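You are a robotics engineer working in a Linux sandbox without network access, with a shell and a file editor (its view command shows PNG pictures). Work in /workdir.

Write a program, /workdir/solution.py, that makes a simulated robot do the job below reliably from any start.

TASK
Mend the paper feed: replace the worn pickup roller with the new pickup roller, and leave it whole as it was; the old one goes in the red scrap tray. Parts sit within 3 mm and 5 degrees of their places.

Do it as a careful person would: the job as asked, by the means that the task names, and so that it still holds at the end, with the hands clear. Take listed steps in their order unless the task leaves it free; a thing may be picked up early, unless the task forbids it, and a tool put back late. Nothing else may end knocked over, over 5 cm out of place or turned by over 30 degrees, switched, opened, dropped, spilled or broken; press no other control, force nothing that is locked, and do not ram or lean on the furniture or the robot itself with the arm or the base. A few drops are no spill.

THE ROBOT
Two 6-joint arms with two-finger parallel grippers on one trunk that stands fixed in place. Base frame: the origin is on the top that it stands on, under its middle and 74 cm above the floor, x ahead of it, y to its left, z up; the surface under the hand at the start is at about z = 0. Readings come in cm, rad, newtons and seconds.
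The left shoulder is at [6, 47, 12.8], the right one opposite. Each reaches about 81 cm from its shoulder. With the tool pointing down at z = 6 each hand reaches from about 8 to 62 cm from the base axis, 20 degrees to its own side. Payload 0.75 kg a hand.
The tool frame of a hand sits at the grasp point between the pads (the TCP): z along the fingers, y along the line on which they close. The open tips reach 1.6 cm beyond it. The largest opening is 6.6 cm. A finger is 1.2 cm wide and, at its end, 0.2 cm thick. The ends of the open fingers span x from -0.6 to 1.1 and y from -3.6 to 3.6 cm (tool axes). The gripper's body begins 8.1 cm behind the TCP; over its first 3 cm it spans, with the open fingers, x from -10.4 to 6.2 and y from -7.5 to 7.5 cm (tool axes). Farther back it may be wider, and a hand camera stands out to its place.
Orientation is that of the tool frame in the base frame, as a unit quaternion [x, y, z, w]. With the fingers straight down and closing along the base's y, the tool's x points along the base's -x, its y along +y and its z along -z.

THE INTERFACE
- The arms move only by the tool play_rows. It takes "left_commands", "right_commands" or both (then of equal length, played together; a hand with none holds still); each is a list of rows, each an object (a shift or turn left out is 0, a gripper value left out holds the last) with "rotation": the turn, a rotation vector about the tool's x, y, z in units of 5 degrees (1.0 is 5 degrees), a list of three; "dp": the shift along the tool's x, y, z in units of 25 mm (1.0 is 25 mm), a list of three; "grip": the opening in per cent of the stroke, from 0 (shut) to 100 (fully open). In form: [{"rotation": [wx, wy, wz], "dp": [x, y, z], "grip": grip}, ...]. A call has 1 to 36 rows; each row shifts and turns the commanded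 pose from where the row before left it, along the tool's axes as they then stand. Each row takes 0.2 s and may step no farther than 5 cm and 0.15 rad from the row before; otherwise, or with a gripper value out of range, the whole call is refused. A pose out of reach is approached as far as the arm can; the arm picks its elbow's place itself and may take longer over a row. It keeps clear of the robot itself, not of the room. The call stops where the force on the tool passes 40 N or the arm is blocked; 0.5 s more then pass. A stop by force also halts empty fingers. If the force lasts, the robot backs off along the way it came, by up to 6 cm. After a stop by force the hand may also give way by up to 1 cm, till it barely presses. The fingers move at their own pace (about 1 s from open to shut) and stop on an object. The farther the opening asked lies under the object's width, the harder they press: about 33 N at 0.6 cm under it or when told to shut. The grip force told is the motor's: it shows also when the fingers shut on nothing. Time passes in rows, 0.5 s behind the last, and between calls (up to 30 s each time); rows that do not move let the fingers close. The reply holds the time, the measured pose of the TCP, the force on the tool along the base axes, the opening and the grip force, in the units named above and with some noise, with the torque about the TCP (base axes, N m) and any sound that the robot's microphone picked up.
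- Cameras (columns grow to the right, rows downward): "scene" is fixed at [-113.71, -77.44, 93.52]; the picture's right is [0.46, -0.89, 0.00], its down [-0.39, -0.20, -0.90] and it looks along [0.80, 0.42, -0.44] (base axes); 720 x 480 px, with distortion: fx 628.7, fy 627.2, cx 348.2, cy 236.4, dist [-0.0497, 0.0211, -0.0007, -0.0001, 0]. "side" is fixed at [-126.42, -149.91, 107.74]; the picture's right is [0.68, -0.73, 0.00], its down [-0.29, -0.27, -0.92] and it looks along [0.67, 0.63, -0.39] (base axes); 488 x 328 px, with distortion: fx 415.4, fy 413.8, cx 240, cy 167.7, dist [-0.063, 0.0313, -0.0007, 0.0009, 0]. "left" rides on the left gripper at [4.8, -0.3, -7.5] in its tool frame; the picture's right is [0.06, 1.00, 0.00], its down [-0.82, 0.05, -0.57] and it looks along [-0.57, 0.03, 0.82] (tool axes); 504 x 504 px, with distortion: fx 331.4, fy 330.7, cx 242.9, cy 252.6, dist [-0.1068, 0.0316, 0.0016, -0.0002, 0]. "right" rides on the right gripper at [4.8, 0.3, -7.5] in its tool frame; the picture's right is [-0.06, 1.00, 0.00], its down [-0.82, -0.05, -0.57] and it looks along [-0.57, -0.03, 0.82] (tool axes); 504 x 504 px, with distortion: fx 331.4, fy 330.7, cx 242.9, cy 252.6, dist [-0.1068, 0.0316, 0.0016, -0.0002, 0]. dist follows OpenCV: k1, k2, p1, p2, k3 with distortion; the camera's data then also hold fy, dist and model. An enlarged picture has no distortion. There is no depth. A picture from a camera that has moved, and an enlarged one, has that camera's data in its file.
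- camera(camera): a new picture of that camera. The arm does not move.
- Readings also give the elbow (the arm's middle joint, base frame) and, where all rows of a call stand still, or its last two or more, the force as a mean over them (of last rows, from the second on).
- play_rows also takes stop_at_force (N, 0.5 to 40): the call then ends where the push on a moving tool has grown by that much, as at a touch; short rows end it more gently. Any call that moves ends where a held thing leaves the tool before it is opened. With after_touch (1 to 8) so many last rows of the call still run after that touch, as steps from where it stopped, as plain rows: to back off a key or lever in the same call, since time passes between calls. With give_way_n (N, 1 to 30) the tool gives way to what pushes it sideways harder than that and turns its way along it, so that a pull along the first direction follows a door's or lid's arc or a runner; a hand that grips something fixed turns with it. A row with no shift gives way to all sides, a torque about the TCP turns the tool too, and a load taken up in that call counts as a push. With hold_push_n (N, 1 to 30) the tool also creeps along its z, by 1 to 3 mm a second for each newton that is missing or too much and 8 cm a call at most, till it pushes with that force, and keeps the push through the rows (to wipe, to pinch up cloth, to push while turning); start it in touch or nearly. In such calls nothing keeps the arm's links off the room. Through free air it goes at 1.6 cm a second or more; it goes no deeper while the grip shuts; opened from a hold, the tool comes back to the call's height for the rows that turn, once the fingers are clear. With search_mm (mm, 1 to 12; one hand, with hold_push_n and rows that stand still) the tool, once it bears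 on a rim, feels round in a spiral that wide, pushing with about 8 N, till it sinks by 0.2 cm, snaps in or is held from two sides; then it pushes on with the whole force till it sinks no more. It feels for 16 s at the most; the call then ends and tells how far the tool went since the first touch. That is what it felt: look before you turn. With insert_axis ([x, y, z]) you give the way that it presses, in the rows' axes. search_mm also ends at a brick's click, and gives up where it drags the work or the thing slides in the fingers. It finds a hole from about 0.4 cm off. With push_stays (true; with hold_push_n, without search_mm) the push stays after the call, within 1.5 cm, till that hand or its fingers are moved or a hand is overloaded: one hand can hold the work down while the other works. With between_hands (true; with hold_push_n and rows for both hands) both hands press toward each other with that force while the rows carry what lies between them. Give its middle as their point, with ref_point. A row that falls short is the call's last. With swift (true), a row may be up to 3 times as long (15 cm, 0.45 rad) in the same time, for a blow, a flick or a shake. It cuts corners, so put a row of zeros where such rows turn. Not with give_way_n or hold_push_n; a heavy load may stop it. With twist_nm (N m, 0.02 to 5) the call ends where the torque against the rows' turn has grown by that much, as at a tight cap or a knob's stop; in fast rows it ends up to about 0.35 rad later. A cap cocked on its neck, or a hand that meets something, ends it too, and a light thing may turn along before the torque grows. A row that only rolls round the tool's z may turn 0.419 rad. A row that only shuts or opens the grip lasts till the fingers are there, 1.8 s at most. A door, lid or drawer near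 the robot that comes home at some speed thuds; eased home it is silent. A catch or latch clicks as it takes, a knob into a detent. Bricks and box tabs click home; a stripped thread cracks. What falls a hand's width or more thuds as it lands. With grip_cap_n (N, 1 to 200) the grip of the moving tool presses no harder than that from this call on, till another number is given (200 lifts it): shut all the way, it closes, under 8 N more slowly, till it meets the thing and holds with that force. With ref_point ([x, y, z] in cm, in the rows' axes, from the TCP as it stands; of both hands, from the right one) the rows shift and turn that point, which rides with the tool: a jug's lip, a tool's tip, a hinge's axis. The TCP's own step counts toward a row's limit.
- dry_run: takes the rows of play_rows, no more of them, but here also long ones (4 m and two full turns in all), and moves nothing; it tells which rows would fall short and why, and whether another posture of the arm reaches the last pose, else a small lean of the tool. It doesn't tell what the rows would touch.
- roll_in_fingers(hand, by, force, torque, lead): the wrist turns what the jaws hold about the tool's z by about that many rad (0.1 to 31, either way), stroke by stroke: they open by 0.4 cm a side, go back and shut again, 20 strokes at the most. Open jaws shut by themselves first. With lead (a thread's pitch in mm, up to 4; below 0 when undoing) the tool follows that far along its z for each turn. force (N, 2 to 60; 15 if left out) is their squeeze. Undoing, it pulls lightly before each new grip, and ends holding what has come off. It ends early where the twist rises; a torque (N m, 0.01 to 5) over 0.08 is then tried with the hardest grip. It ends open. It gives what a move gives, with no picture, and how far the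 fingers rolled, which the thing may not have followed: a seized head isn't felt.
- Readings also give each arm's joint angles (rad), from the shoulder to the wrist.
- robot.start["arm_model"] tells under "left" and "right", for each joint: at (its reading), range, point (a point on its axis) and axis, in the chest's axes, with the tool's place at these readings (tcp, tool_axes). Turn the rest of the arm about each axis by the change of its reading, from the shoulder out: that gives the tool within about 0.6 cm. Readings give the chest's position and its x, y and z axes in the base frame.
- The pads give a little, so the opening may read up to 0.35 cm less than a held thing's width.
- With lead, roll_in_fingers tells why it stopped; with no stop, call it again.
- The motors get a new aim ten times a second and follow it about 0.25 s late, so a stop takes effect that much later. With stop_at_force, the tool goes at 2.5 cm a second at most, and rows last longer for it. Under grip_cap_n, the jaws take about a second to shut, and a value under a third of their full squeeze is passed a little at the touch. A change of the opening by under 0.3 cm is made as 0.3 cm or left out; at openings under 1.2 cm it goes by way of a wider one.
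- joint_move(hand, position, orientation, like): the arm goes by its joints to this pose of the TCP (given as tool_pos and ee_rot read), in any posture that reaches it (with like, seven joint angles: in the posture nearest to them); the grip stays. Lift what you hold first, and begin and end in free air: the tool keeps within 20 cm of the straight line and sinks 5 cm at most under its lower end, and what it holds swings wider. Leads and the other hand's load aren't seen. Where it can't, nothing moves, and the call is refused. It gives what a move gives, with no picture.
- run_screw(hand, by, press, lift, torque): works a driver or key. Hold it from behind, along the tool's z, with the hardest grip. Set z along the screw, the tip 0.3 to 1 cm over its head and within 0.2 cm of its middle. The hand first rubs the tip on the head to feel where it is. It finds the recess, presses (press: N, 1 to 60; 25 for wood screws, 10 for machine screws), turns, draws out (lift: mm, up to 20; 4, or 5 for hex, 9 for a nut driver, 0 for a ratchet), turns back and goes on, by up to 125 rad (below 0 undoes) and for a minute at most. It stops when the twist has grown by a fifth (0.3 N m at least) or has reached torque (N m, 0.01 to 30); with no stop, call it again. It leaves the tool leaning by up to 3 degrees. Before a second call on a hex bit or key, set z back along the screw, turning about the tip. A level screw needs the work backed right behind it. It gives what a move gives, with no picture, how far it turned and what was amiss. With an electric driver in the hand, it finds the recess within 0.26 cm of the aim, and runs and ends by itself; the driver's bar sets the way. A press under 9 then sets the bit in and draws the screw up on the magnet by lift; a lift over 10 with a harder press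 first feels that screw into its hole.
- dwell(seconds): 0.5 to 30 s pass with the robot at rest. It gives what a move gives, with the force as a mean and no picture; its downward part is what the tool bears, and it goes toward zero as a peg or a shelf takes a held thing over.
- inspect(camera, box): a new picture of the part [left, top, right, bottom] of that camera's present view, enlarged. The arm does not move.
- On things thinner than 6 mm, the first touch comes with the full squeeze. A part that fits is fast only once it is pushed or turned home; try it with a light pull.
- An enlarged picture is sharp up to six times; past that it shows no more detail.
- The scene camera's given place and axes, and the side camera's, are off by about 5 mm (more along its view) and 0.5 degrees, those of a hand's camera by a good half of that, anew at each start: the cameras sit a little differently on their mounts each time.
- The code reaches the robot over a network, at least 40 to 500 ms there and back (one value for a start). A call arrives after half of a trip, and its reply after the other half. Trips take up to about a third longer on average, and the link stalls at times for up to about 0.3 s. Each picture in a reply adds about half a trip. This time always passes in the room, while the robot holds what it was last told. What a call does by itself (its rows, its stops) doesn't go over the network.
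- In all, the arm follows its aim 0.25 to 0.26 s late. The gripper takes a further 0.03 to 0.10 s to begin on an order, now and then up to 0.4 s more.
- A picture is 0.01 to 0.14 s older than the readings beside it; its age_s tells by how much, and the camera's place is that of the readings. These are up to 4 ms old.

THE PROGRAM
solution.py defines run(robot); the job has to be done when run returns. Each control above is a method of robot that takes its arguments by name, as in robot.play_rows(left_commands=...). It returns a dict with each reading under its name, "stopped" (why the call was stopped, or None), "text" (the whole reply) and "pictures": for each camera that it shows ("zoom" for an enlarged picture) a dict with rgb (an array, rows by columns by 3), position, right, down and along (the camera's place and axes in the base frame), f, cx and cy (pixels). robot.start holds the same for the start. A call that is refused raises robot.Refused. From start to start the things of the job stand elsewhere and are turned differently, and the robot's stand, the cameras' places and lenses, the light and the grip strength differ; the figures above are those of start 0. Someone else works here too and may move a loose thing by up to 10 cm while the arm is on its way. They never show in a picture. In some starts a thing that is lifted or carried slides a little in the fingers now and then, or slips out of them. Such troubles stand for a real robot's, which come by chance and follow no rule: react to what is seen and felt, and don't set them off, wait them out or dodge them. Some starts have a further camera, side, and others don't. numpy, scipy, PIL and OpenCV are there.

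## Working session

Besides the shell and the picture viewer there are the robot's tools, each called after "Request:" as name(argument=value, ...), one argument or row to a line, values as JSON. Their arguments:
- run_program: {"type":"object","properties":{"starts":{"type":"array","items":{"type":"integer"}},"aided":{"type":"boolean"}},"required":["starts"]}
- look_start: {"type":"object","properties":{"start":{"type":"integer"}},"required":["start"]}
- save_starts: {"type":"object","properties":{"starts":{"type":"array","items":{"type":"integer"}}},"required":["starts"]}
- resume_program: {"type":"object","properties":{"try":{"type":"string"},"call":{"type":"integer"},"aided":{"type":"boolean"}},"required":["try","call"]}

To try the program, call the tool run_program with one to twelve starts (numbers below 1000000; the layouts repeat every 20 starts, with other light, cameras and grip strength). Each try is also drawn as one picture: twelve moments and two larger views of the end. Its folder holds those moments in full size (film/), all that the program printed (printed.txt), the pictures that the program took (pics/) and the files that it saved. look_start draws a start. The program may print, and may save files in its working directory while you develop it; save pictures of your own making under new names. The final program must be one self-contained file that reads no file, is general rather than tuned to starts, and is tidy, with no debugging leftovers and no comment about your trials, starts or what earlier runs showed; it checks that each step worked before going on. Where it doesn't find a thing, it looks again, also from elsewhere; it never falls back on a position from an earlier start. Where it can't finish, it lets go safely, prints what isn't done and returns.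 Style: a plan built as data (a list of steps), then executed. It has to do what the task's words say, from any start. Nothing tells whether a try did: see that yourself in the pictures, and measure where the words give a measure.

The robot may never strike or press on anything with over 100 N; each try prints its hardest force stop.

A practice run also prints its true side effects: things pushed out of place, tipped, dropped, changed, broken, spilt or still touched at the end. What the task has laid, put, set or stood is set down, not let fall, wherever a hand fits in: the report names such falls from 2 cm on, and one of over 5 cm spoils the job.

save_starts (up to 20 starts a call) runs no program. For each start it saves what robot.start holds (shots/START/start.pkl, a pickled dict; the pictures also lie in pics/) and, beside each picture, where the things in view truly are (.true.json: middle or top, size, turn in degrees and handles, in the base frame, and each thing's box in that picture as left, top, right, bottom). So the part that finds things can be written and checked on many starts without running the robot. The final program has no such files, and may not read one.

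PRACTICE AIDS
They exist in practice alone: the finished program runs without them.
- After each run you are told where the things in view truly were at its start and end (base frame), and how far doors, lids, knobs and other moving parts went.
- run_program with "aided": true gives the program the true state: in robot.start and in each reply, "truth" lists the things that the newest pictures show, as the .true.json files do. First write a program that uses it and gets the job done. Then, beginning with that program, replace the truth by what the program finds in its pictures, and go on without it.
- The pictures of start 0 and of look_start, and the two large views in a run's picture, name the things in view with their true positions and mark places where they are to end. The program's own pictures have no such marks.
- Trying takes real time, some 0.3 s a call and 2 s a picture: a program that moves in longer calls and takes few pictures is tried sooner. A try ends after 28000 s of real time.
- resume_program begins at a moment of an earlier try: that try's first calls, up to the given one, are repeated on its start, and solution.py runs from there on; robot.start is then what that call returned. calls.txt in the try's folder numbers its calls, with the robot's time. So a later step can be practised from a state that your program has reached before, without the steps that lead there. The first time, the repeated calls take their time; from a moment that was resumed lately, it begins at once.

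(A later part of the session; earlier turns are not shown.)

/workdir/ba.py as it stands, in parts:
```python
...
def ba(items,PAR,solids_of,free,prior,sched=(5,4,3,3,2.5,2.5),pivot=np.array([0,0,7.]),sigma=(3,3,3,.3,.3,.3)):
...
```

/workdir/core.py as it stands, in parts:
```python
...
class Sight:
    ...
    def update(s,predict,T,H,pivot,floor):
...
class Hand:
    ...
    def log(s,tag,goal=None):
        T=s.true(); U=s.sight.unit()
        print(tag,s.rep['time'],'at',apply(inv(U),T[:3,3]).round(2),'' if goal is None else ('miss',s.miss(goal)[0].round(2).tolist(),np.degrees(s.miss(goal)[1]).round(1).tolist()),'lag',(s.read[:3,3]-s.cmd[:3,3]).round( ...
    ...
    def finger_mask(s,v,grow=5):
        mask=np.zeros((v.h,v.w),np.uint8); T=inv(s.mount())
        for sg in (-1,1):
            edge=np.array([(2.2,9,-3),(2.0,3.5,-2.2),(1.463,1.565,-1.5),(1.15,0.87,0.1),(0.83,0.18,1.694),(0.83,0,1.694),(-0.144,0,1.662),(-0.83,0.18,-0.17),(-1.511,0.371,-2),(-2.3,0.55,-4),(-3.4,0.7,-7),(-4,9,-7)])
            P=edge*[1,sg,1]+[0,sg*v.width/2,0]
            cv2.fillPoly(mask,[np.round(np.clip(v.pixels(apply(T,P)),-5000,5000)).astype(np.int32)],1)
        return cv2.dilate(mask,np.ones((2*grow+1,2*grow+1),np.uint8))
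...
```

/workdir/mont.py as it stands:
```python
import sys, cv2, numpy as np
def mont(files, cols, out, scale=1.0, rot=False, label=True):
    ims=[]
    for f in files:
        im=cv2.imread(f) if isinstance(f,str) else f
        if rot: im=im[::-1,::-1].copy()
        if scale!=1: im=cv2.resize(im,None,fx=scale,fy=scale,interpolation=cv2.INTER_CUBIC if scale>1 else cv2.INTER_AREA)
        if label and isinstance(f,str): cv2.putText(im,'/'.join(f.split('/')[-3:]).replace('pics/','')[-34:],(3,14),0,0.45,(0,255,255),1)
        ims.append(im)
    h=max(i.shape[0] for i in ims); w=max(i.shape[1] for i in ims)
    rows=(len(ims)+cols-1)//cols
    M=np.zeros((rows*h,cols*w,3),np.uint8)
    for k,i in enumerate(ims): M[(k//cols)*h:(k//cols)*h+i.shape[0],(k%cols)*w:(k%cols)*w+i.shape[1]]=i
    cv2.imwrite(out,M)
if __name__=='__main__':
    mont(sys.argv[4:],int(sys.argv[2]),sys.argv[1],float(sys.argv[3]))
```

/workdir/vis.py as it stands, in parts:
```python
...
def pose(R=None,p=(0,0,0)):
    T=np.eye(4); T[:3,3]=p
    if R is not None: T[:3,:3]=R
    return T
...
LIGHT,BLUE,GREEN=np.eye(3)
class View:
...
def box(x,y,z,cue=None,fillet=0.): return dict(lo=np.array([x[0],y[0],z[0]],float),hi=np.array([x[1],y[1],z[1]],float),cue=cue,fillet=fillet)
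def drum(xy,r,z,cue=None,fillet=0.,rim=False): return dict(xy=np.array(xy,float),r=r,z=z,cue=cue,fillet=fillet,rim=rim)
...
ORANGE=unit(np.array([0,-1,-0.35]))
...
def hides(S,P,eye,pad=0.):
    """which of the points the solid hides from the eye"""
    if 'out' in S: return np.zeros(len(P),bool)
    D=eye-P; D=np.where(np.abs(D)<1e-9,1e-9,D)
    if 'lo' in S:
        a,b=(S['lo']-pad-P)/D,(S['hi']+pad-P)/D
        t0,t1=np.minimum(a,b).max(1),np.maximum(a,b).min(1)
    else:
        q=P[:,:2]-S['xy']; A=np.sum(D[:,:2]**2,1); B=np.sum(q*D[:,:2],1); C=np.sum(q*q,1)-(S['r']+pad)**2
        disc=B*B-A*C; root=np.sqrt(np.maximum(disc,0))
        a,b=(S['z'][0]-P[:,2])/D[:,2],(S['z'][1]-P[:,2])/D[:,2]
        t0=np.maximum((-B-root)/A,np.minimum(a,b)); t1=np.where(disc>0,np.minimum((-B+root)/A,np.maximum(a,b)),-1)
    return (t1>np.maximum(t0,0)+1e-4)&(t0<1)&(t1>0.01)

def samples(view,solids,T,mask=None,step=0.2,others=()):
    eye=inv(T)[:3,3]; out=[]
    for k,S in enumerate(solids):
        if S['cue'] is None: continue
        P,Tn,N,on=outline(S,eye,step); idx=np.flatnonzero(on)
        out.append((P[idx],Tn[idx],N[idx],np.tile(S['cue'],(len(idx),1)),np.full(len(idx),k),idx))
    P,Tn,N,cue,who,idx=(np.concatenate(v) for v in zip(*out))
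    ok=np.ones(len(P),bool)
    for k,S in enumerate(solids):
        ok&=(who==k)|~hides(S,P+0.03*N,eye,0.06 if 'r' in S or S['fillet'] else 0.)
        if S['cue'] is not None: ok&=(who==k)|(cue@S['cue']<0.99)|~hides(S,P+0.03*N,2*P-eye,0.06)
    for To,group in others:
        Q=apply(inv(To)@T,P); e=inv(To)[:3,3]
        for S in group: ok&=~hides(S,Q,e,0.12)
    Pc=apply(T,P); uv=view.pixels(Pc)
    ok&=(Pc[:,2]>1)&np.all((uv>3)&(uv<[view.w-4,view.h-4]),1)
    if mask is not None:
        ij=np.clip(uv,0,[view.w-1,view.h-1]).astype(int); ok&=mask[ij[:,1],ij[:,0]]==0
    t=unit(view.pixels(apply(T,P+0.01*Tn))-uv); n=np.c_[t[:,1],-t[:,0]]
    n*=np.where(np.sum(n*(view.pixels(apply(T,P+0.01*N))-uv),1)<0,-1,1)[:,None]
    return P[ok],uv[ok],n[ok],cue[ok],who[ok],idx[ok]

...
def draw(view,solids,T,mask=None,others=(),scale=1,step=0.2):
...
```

View /workdir/v/a.png

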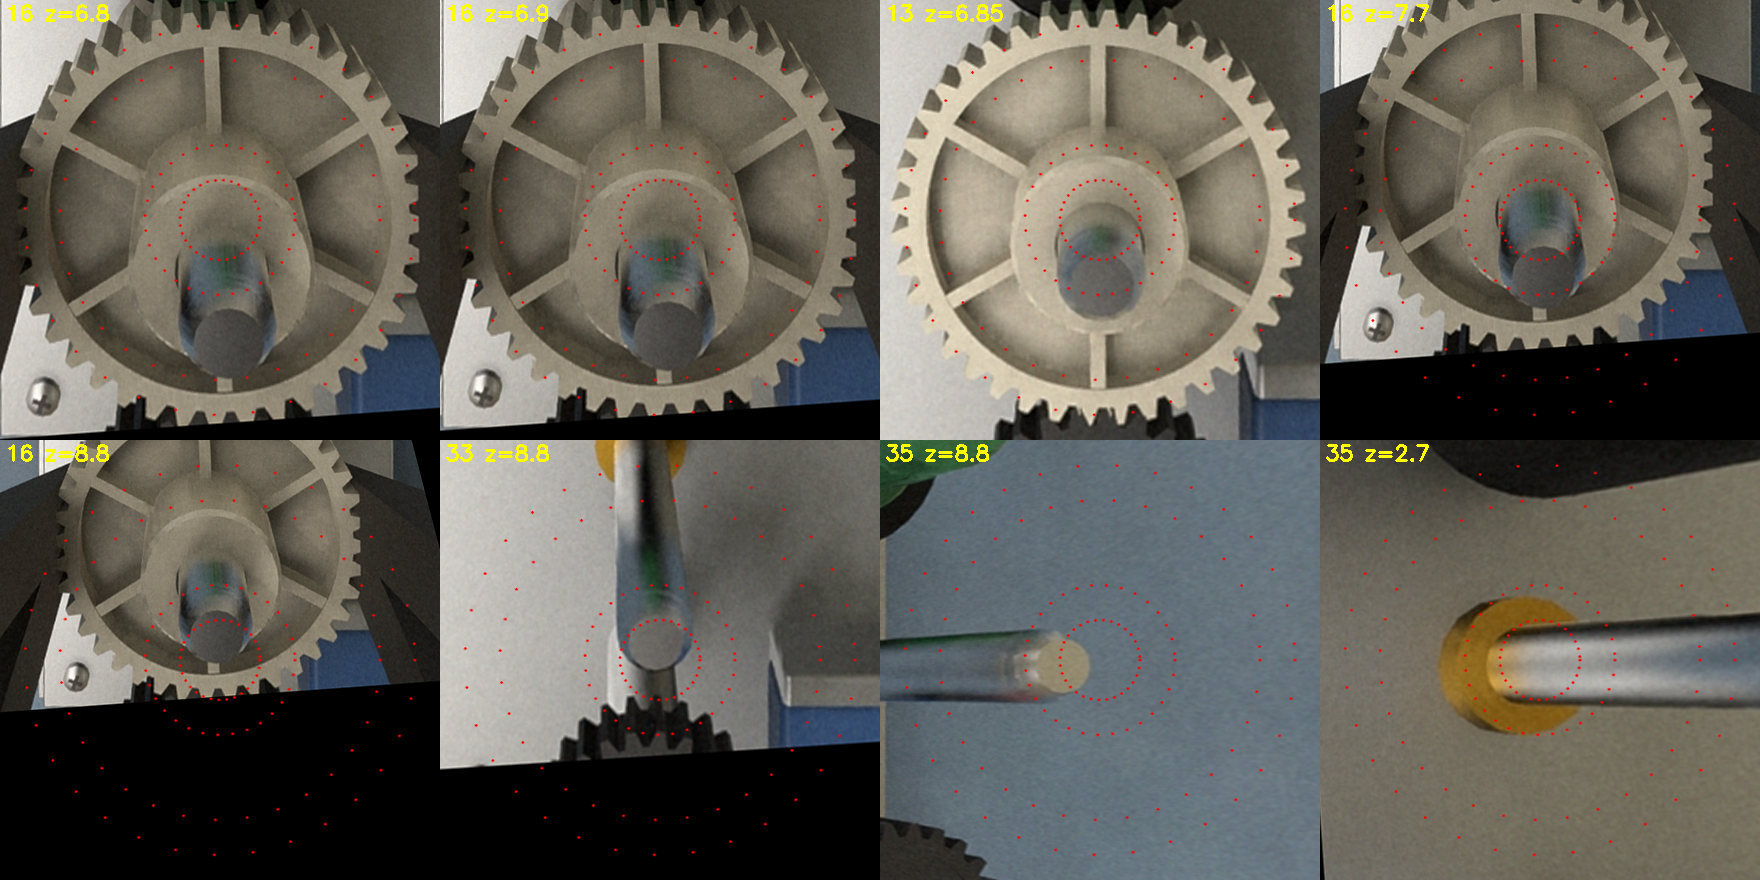

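```bash
cd /workdir; python3 - <<'EOF'
s=open('vis.py').read()
s=s.replace("    if 'out' in S: return np.zeros(len(P),bool)","    if 'out' in S or S.get('rim'): return np.zeros(len(P),bool)")
s=s.replace("ok&=(who==k)|~hides(S,P+0.03*N,eye,","ok&=(who==k)|~hides(S,P+0.03*N+[0,0,0.02],eye,")
open('vis.py','w').write(s)
EOF
cat > t9.py <<'EOF'
import pickle
exec(open('vis.py').read()); exec(open('core.py').read())
from ba import ba
from mont import mont
np.set_printoptions(suppress=True,linewidth=200)
p,items=pickle.load(open('fit1.pkl','rb'))
items=[it for it in items if it['l']['tag']!='full'][::2]
for it in items: it['v']=View(it['l']['pic']); it['T']=it['T']@pose(p=[0,0,-0.13]); it['st']=3
L=pickle.load(open('runs/006_start0/log.pkl','rb'))
class Fake:
    def __init__(s,M): s.M=M
    def mount(s): return s.M
for i,j,st in ((3,2,3),(13,12,2),(16,15,2),(23,22,1),(33,32,0),(35,34,0),(32,32,0),(34,34,0),(22,22,1),(12,12,2)):
    v=View(L[i]['pic']); v.width=L[i]['w']
    items.append(dict(v=v,T=L[j]['TU']@pose(p=[0,0,-0.13]),st=st,mask=Hand.finger_mask(Fake(L[i]['mount']),v,3)))
for k in ('fz','tz','bz','rz0','rz1','hz','pz','oz'): p[k]+=0.13
p.update(gz=7.6,gf=0.15,gr=0.8,cf=0.15,cr=0.795,cz0=7.8,kr=0.68,kz=2.7,ir=1.68,iz=6.88,br=1.025,wz=6.1,cy=0.)
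def solids(p,it):
    S=[box((p['fx0'],p['fx1']),(p['fy0'],p['fy1']),(0,p['fz']),-BLUE),
       box((p['tx0']+.03,p['tx1']-.03),(p['ty0']+.03,p['ty1']-.03),(0.3,p['tz']-0.1)),
       box((p['tx0'],p['tx1']),(p['ty0'],p['ty1']),(p['tz']-0.2,p['tz']),-BLUE),
       box((p['bx0'],p['bx1']),(p['by0'],p['by1']),(2.3,p['bz']),-LIGHT,p['bf']),
       box((-1.3,3.9),(-5.3,-4.9),(2.5,5.5)),
       drum((p['gcx'],p['gy']),p['rr'],(p['rz0'],p['rz1']),-LIGHT,0.1),
       drum((p['gcx'],p['gy']),p['hr'],(5.9,p['hz']),GREEN),
       drum((p['gcx'],p['gy']),p['gr'],(6.1,p['gz']),GREEN,p['gf']),
       drum((p['pcx'],p['py']),1.32,(6.2,6.95)),
       drum((p['pcx'],p['py']),0.35,(2.4,6.2)),
       drum((p['pcx'],p['py']),p['pr'],(6.95,p['pz']),LIGHT),
       box((p['ox0'],p['ox1']),(p['oy0'],p['oy1']),(2.5,p['oz']),BLUE,p['of']),
       box((1.93,3.87),(2.8,3.15),(2.5,4.05)),box((1.93,3.87),(5.26,5.6),(2.5,4.05)),
       drum((0,0),0.35,(2.7,8.55)),drum((0,0),p['kr'],(2.6,p['kz']),ORANGE)]
    if it['st']>0: S+=[drum((0,0),1.48,(2.85,5.95)),drum((0,0),p['br'],(5.95,p['wz']),BLUE,0.03)]
    if it['st']>1: S+=[drum((0,0),2.0,(6.1,6.8)),drum((0,0),0.8,(6.8,7.7)),drum((0,0),p['ir'],(6.8,p['iz']),-LIGHT,rim=True)]
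    if it['st']>2: S+=[drum((0,p['cy']),p['cr'],(p['cz0'],p['cz']),ORANGE,p['cf'])]
    return S
free=[k for k in p if k not in ('gf','cf','cy','cz')]
p=ba(items,p,solids,free,dict(gz=(7.6,1e4),gy=(-3.15,3e3),fz=(0.3,1e3),wz=(6.1,1e3),cz0=(7.8,1e3)),sched=(8,6,6,5,4,3,3,2.5,2.5,2.5))
print({k:round(float(v),3) for k,v in p.items()})
mont([draw(items[i]['v'],solids(p,items[i]),items[i]['T'],items[i].get('mask')) for i in (3,10,-9,-7,-6,-5)],3,'v/a.png')
for it in items: del it['v']
pickle.dump((p,items),open('fit2.pkl','wb'))
EOF
python3 t9.py
```

```text
8 0.845 0.225
6 0.948 0.041
6 0.951 0.01
5 0.952 0.01
4 0.951 0.013
3 0.95 0.014
3 0.95 0.006
2.5 0.948 0.008
2.5 0.946 0.005
2.5 0.945 0.004
{'fx0': -3.872, 'fx1': 4.483, 'fy0': -8.926, 'fy1': 7.726, 'fz': 0.128, 'tx0': -3.289, 'tx1': 4.096, 'ty0': -7.346, 'ty1': 6.109, 'tz': 2.252, 'bx0': -1.422, 'bx1': 4.051, 'by0': -7.31, 'by1': -5.294, 'bz': 5.762, 'bf': 0.203, 'gy': -3.202, 'gr': 0.84, 'gz': 7.57, 'gf': 0.15, 'rr': 1.521, 'rz0': 2.791, 'rz1': 5.898, 'hr': 1.087, 'hz': 6.056, 'py': 3.253, 'pr': 0.292, 'pz': 7.126, 'ox0': 1.989, 'ox1': 3.908, 'oy0': 3.297, 'oy1': 5.251, 'oz': 4.034, 'of': 0.166, 'cr': 0.806, 'cz': 9.2, 'cf': 0.15, 'cz0': 7.678, 'gcx': -0.003, 'pcx': 0.002, 'kr': 0.699, 'kz': 2.624, 'ir': 1.762, 'iz': 6.894, 'br': 1.055, 'wz': 6.087, 'cy': 0.0}
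```

View /workdir/v/a.png

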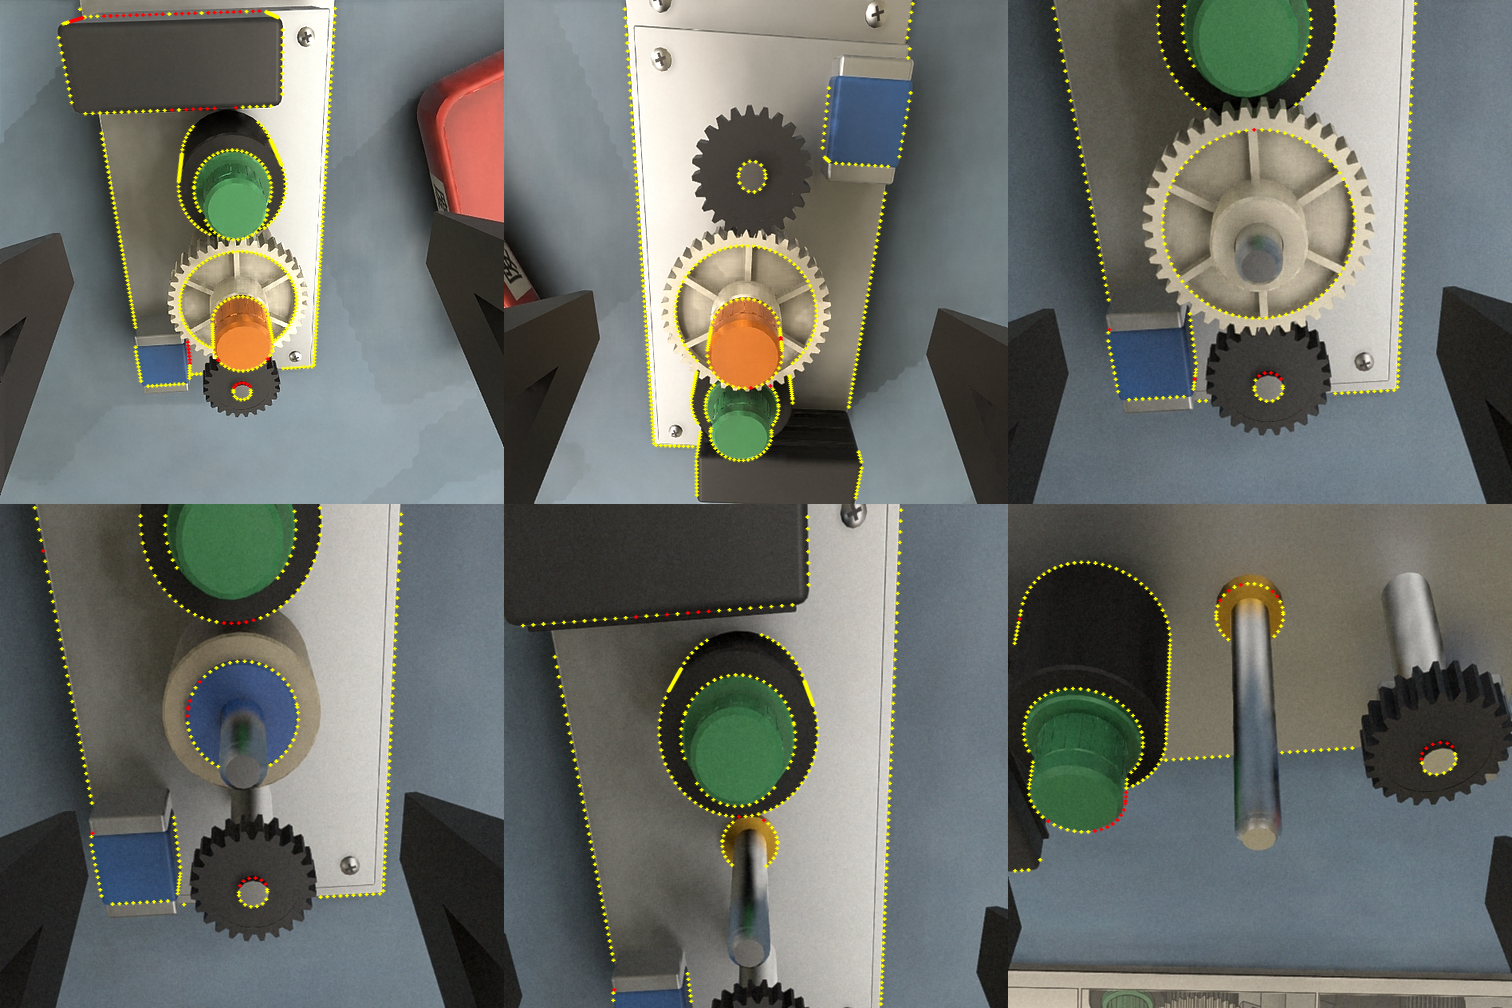

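```bash
cd /workdir && ls && cat vis.py
```

```text
ba.py
core.py
ex1.py
ex2.py
ex3.py
ex4.py
fit0.pkl
fit1.pkl
fit2.pkl
lib0.py
model0.py
mont.py
pics
runs
shots
solution.py
start0
t1.py
t2.py
t3.py
t4.py
t5.py
t6.py
t7.py
t8.py
t9.py
v
vis.py
import numpy as np, cv2
from scipy.spatial.transform import Rotation as Rot

def pose(R=None,p=(0,0,0)):
    T=np.eye(4); T[:3,3]=p
    if R is not None: T[:3,:3]=R
    return T
def inv(T): return pose(T[:3,:3].T,-T[:3,:3].T@T[:3,3])
def apply(T,P): return np.asarray(P,float)@T[:3,:3].T+T[:3,3]
def unit(v): return v/np.maximum(np.linalg.norm(v,axis=-1,keepdims=True),1e-9)
def rotvec(R): return Rot.from_matrix(R[:3,:3]).as_rotvec()
def turn(v): return Rot.from_rotvec(v).as_matrix()
def nudge(d): return pose(turn(d[3:]),d[:3])

LIGHT,BLUE,GREEN=np.eye(3)
class View:
    def __init__(s,pic):
        s.rgb=np.asarray(pic['rgb']); s.h,s.w=s.rgb.shape[:2]
        A=np.array([pic['right'],pic['down'],pic['along']],float).T
        u,_,vt=np.linalg.svd(A); s.T=pose(u@vt,pic['position'])
        s.f=np.array([pic['f'],pic.get('fy') or pic['f']],float); s.c=np.array([pic['cx'],pic['cy']],float)
        s.dist=np.array(pic['dist'],float) if pic.get('dist') is not None else np.zeros(5)
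        s._tone={}
    def pixels(s,P):
        P=np.atleast_2d(P); z=np.maximum(P[:,2],1e-3); x,y=P[:,0]/z,P[:,1]/z
        k1,k2,p1,p2,k3=s.dist; r2=np.minimum(x*x+y*y,3.0); g=1+r2*(k1+r2*(k2+r2*k3))
        return np.stack([x*g+2*p1*x*y+p2*(r2+2*x*x),y*g+p1*(r2+2*y*y)+2*p2*x*y],1)*s.f+s.c
    def rays(s,uv):
        K=np.array([[s.f[0],0,s.c[0]],[0,s.f[1],s.c[1]],[0,0,1]])
        xy=cv2.undistortPoints(np.asarray(uv,float).reshape(-1,1,2),K,s.dist).reshape(-1,2)
        return np.c_[xy,np.ones(len(xy))]
    def tone(s,blur):
        if blur not in s._tone:
            im=cv2.GaussianBlur(s.rgb.astype(np.float32),(0,0),blur)
            r,g,b=np.moveaxis(im,2,0); m=(r+g+b)/3
            s._tone[blur]=np.dstack([m/128,(b-r)/(m+40)*1.5,(g-(r+b)/2)/(m+40)*2])
        return s._tone[blur]

def box(x,y,z,cue=None,fillet=0.): return dict(lo=np.array([x[0],y[0],z[0]],float),hi=np.array([x[1],y[1],z[1]],float),cue=cue,fillet=fillet)
def drum(xy,r,z,cue=None,fillet=0.,rim=False): return dict(xy=np.array(xy,float),r=r,z=z,cue=cue,fillet=fillet,rim=rim)
def wire(a,b,out,cue,n): return dict(a=np.array(a,float),b=np.array(b,float),out=np.array(out,float),cue=cue,n=n,fillet=0.)
ORANGE=unit(np.array([0,-1,-0.35]))

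def outline(S,eye,step=0.2,size=None):
    """points on the contour of a solid, their tangents and outward directions, and which of them are on the contour"""
    f=S['fillet']; size=size or S
    if 'out' in S:
        n=S['n']; d=S['b']-S['a']
        out=[(S['a']+np.outer((np.arange(n)+1)/(n+1),d),np.tile(unit(d),(n,1)),np.tile(S['out'],(n,1)),np.ones(n,bool))]
    elif 'lo' in S:
        lo,hi=S['lo']+f,S['hi']-f; E=np.eye(3); out=[]
        for k in range(3):
            i,j=(k+1)%3,(k+2)%3
            n=max(1,int((size['hi'][k]-size['lo'][k])/step)); t=(np.arange(n)+0.5)/n
            for si in (-1,1):
                for sj in (-1,1):
                    P=np.zeros((n,3)); P[:,k]=lo[k]+t*(hi[k]-lo[k]); P[:,i]=hi[i] if si>0 else lo[i]; P[:,j]=hi[j] if sj>0 else lo[j]
                    on=(si*(eye[i]-P[:,i])>0)!=(sj*(eye[j]-P[:,j])>0)
                    out.append((P,np.tile(E[k],(n,1)),np.tile(si*E[i]+sj*E[j],(n,1)),on))
    else:
        r=S['r']-f; z0,z1=S['z'][0]+f,S['z'][1]-f; c=S['xy']
        n=max(14,int(2*np.pi*size['r']/step*1.5)); a=np.arange(n)*2*np.pi/n
        U=np.c_[np.cos(a),np.sin(a),np.zeros(n)]; Tn=np.c_[-np.sin(a),np.cos(a),np.zeros(n)]; out=[]
        for z,sg in ((z1,1),(z0,-1)):
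            P=np.r_[c,z]+r*U
            side=np.sum((eye-P)*U,1)>0; face=sg*(eye[2]-z)>0
            on=(np.full(n,face) if S['rim'] else side!=face)
            out.append((P,Tn,U+([0,0,0] if S['rim'] else [0,0,sg]),on))
        d=eye[:2]-c; D=np.linalg.norm(d); m=max(1,int((size['z'][1]-size['z'][0])/step*1.5))
        for sg in (-1,1):
            b=np.arctan2(d[1],d[0])+sg*np.arccos(min(1,r/max(D,1e-6))); u=np.array([np.cos(b),np.sin(b),0])
            P=np.r_[c,z0]+r*u+np.outer((np.arange(m)+0.5)/m,[0,0,z1-z0])
            out.append((P,np.tile([0,0,1.],(m,1)),np.tile(u,(m,1)),np.full(m,D>1.5*r and not S['rim'])))
    P,T,O,on=(np.concatenate(v) for v in zip(*out))
    N=unit(np.cross(T,P-eye)); N*=np.where(np.sum(N*O,1)<0,-1,1)[:,None]
    return P+f*N,T,N,on

def hides(S,P,eye,pad=0.):
    """which of the points the solid hides from the eye"""
    if 'out' in S or S.get('rim'): return np.zeros(len(P),bool)
    D=eye-P; D=np.where(np.abs(D)<1e-9,1e-9,D)
    if 'lo' in S:
        a,b=(S['lo']-pad-P)/D,(S['hi']+pad-P)/D
        t0,t1=np.minimum(a,b).max(1),np.maximum(a,b).min(1)
    else:
        q=P[:,:2]-S['xy']; A=np.sum(D[:,:2]**2,1); B=np.sum(q*D[:,:2],1); C=np.sum(q*q,1)-(S['r']+pad)**2
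        disc=B*B-A*C; root=np.sqrt(np.maximum(disc,0))
        a,b=(S['z'][0]-P[:,2])/D[:,2],(S['z'][1]-P[:,2])/D[:,2]
        t0=np.maximum((-B-root)/A,np.minimum(a,b)); t1=np.where(disc>0,np.minimum((-B+root)/A,np.maximum(a,b)),-1)
    return (t1>np.maximum(t0,0)+1e-4)&(t0<1)&(t1>0.01)

def samples(view,solids,T,mask=None,step=0.2,others=()):
    eye=inv(T)[:3,3]; out=[]
    for k,S in enumerate(solids):
        if S['cue'] is None: continue
        P,Tn,N,on=outline(S,eye,step); idx=np.flatnonzero(on)
        out.append((P[idx],Tn[idx],N[idx],np.tile(S['cue'],(len(idx),1)),np.full(len(idx),k),idx))
    P,Tn,N,cue,who,idx=(np.concatenate(v) for v in zip(*out))
    ok=np.ones(len(P),bool)
    for k,S in enumerate(solids):
        ok&=(who==k)|~hides(S,P+0.03*N+[0,0,0.02],eye,0.06 if 'r' in S or S['fillet'] else 0.)
        if S['cue'] is not None: ok&=(who==k)|(cue@S['cue']<0.99)|~hides(S,P+0.03*N,2*P-eye,0.06)
    for To,group in others:
        Q=apply(inv(To)@T,P); e=inv(To)[:3,3]
        for S in group: ok&=~hides(S,Q,e,0.12)
    Pc=apply(T,P); uv=view.pixels(Pc)
    ok&=(Pc[:,2]>1)&np.all((uv>3)&(uv<[view.w-4,view.h-4]),1)
    if mask is not None:
        ij=np.clip(uv,0,[view.w-1,view.h-1]).astype(int); ok&=mask[ij[:,1],ij[:,0]]==0
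    t=unit(view.pixels(apply(T,P+0.01*Tn))-uv); n=np.c_[t[:,1],-t[:,0]]
    n*=np.where(np.sum(n*(view.pixels(apply(T,P+0.01*N))-uv),1)<0,-1,1)[:,None]
    return P[ok],uv[ok],n[ok],cue[ok],who[ok],idx[ok]

def find_edges(view,uv,n,cue,reach,blur,floor=0.035):
    """offsets along n to the step in the cue (falling outward), and how clear it is"""
    ds=max(0.5,blur/2); m=int(np.ceil(reach/ds))+3; s=np.arange(-m,m+1)*ds
    t=np.c_[-n[:,1],n[:,0]]; prof=0
    for o in (-1.5,0,1.5):
        xy=(uv[:,None]+n[:,None]*s[None,:,None]+o*blur*t[:,None]).astype(np.float32)
        prof=prof+np.einsum('ijk,ik->ij',cv2.remap(view.tone(blur),xy[...,0],xy[...,1],cv2.INTER_LINEAR,borderMode=cv2.BORDER_REPLICATE),cue)/3
    g=(prof[:,:-4]-prof[:,4:]); s=s[2:-2]
    peak=(g[:,1:-1]>=g[:,:-2])&(g[:,1:-1]>g[:,2:])
    score=np.where(peak&(g[:,1:-1]>floor),np.sqrt(np.clip(g[:,1:-1],0,0.4))*np.exp(-0.7*(s[1:-1]/reach)**2),0)
    k=score.argmax(1)+1; i=np.arange(len(k)); a,b,c=g[i,k-1],g[i,k],g[i,k+1]
    return s[k]+ds*np.clip(0.5*(a-c)/np.minimum(a-2*b+c,-1e-9),-1,1),np.where(score.max(1)>0,np.clip(b/0.15,0,1),0)

def track(view,solids,T,sigma,reaches,mask=None,step=0.2,others=(),pivot=(0,0,0),prior=None):
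    """refine the pose T of the solids in the camera's frame; sigma: prior spread of shift and turn in the solids' own axes"""
    C=pose(p=pivot); T0=T if prior is None else prior; W=1/np.asarray(sigma,float); share=0.; H=np.diag(W*W)
    for reach in reaches:
        P,uv,n,cue,who,_=samples(view,solids,T,mask,step,others)
        if len(P)<8: return T,0.,H
        off,q=find_edges(view,uv,n,cue,reach,1.0 if reach<7 else 2.0)
        target=uv+n*off[:,None]
        for it in range(4):
            base=view.pixels(apply(T,P)); r=np.sum((target-base)*n,1)
            J=np.stack([np.sum((view.pixels(apply(T@C@nudge(1e-4*e),P-pivot))-base)*n,1)/1e-4 for e in np.eye(6)],1)
            sc=max(0.7,reach*(0.5,0.35,0.25,0.2)[it]); w=q/(1+(r/sc)**2)**2/(sc*sc*4)
            D=inv(T0@C)@T@C; e=np.r_[D[:3,3],rotvec(D)]
            H=J.T@(J*w[:,None])+np.diag(W*W)
            T=T@C@nudge(np.linalg.solve(H,J.T@(w*r)-W*W*e))@inv(C)
        share=np.mean((np.abs(r)<1.5)&(q>0))
    return T,share,H

def draw(view,solids,T,mask=None,others=(),scale=1,step=0.2):
    im=cv2.resize(view.rgb[:,:,::-1].copy(),None,fx=scale,fy=scale,interpolation=cv2.INTER_CUBIC)
    P,uv,n,cue,who,_=samples(view,solids,T,mask,step,others)
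    if len(P)==0: return im
    off,q=find_edges(view,uv,n,cue,3,1.0)
    for u,o,qq in zip(uv,off,q):
        cv2.circle(im,tuple((((u+0.5)*scale-0.5)*16).astype(int)),20,(0,255,255) if abs(o)<1.5 and qq>0 else (0,0,255),-1,cv2.LINE_AA,4)
    return im

JOINTS=(0,1,3,4,5,6)
class Chain:
    def __init__(s,model,chest):
        s.at=np.array(model['at'])[list(JOINTS)]; s.range=np.array(model['range'])[list(JOINTS)]
        s.axis=unit(np.array(model['axis'],float)[list(JOINTS)]@chest[:3,:3].T); s.point=apply(chest,np.array(model['point'])[list(JOINTS)])
        u,_,vt=np.linalg.svd(np.array(model['tool_axes']).T); s.home=chest@pose(u@vt,model['tcp'])
    def forward(s,q,jac=False):
        T=np.eye(4); ax=[]; pt=[]
        for a,c,R in zip(s.axis,s.point,turn(s.axis*(q-s.at)[:,None])):
            ax.append(T[:3,:3]@a); pt.append(apply(T,c)); T=T@pose(R,c-R@c)
        T=T@s.home
        if not jac: return T
        ax=np.array(ax); return T,np.r_[np.cross(ax,T[:3,3]-np.array(pt)).T,ax.T]
    def solve(s,goal,q):
        q=q.copy()
        for _ in range(60):
            T,J=s.forward(q,True); e=np.r_[goal[:3,3]-T[:3,3],20*rotvec(goal[:3,:3]@T[:3,:3].T)]; J[3:]*=20
            if np.abs(e).max()<1e-3: return q
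            d=np.linalg.solve(J.T@J+0.05*np.eye(6),J.T@e); q=np.clip(q+d*min(1,0.4/np.abs(d).max()),*s.range.T)
        return None
```

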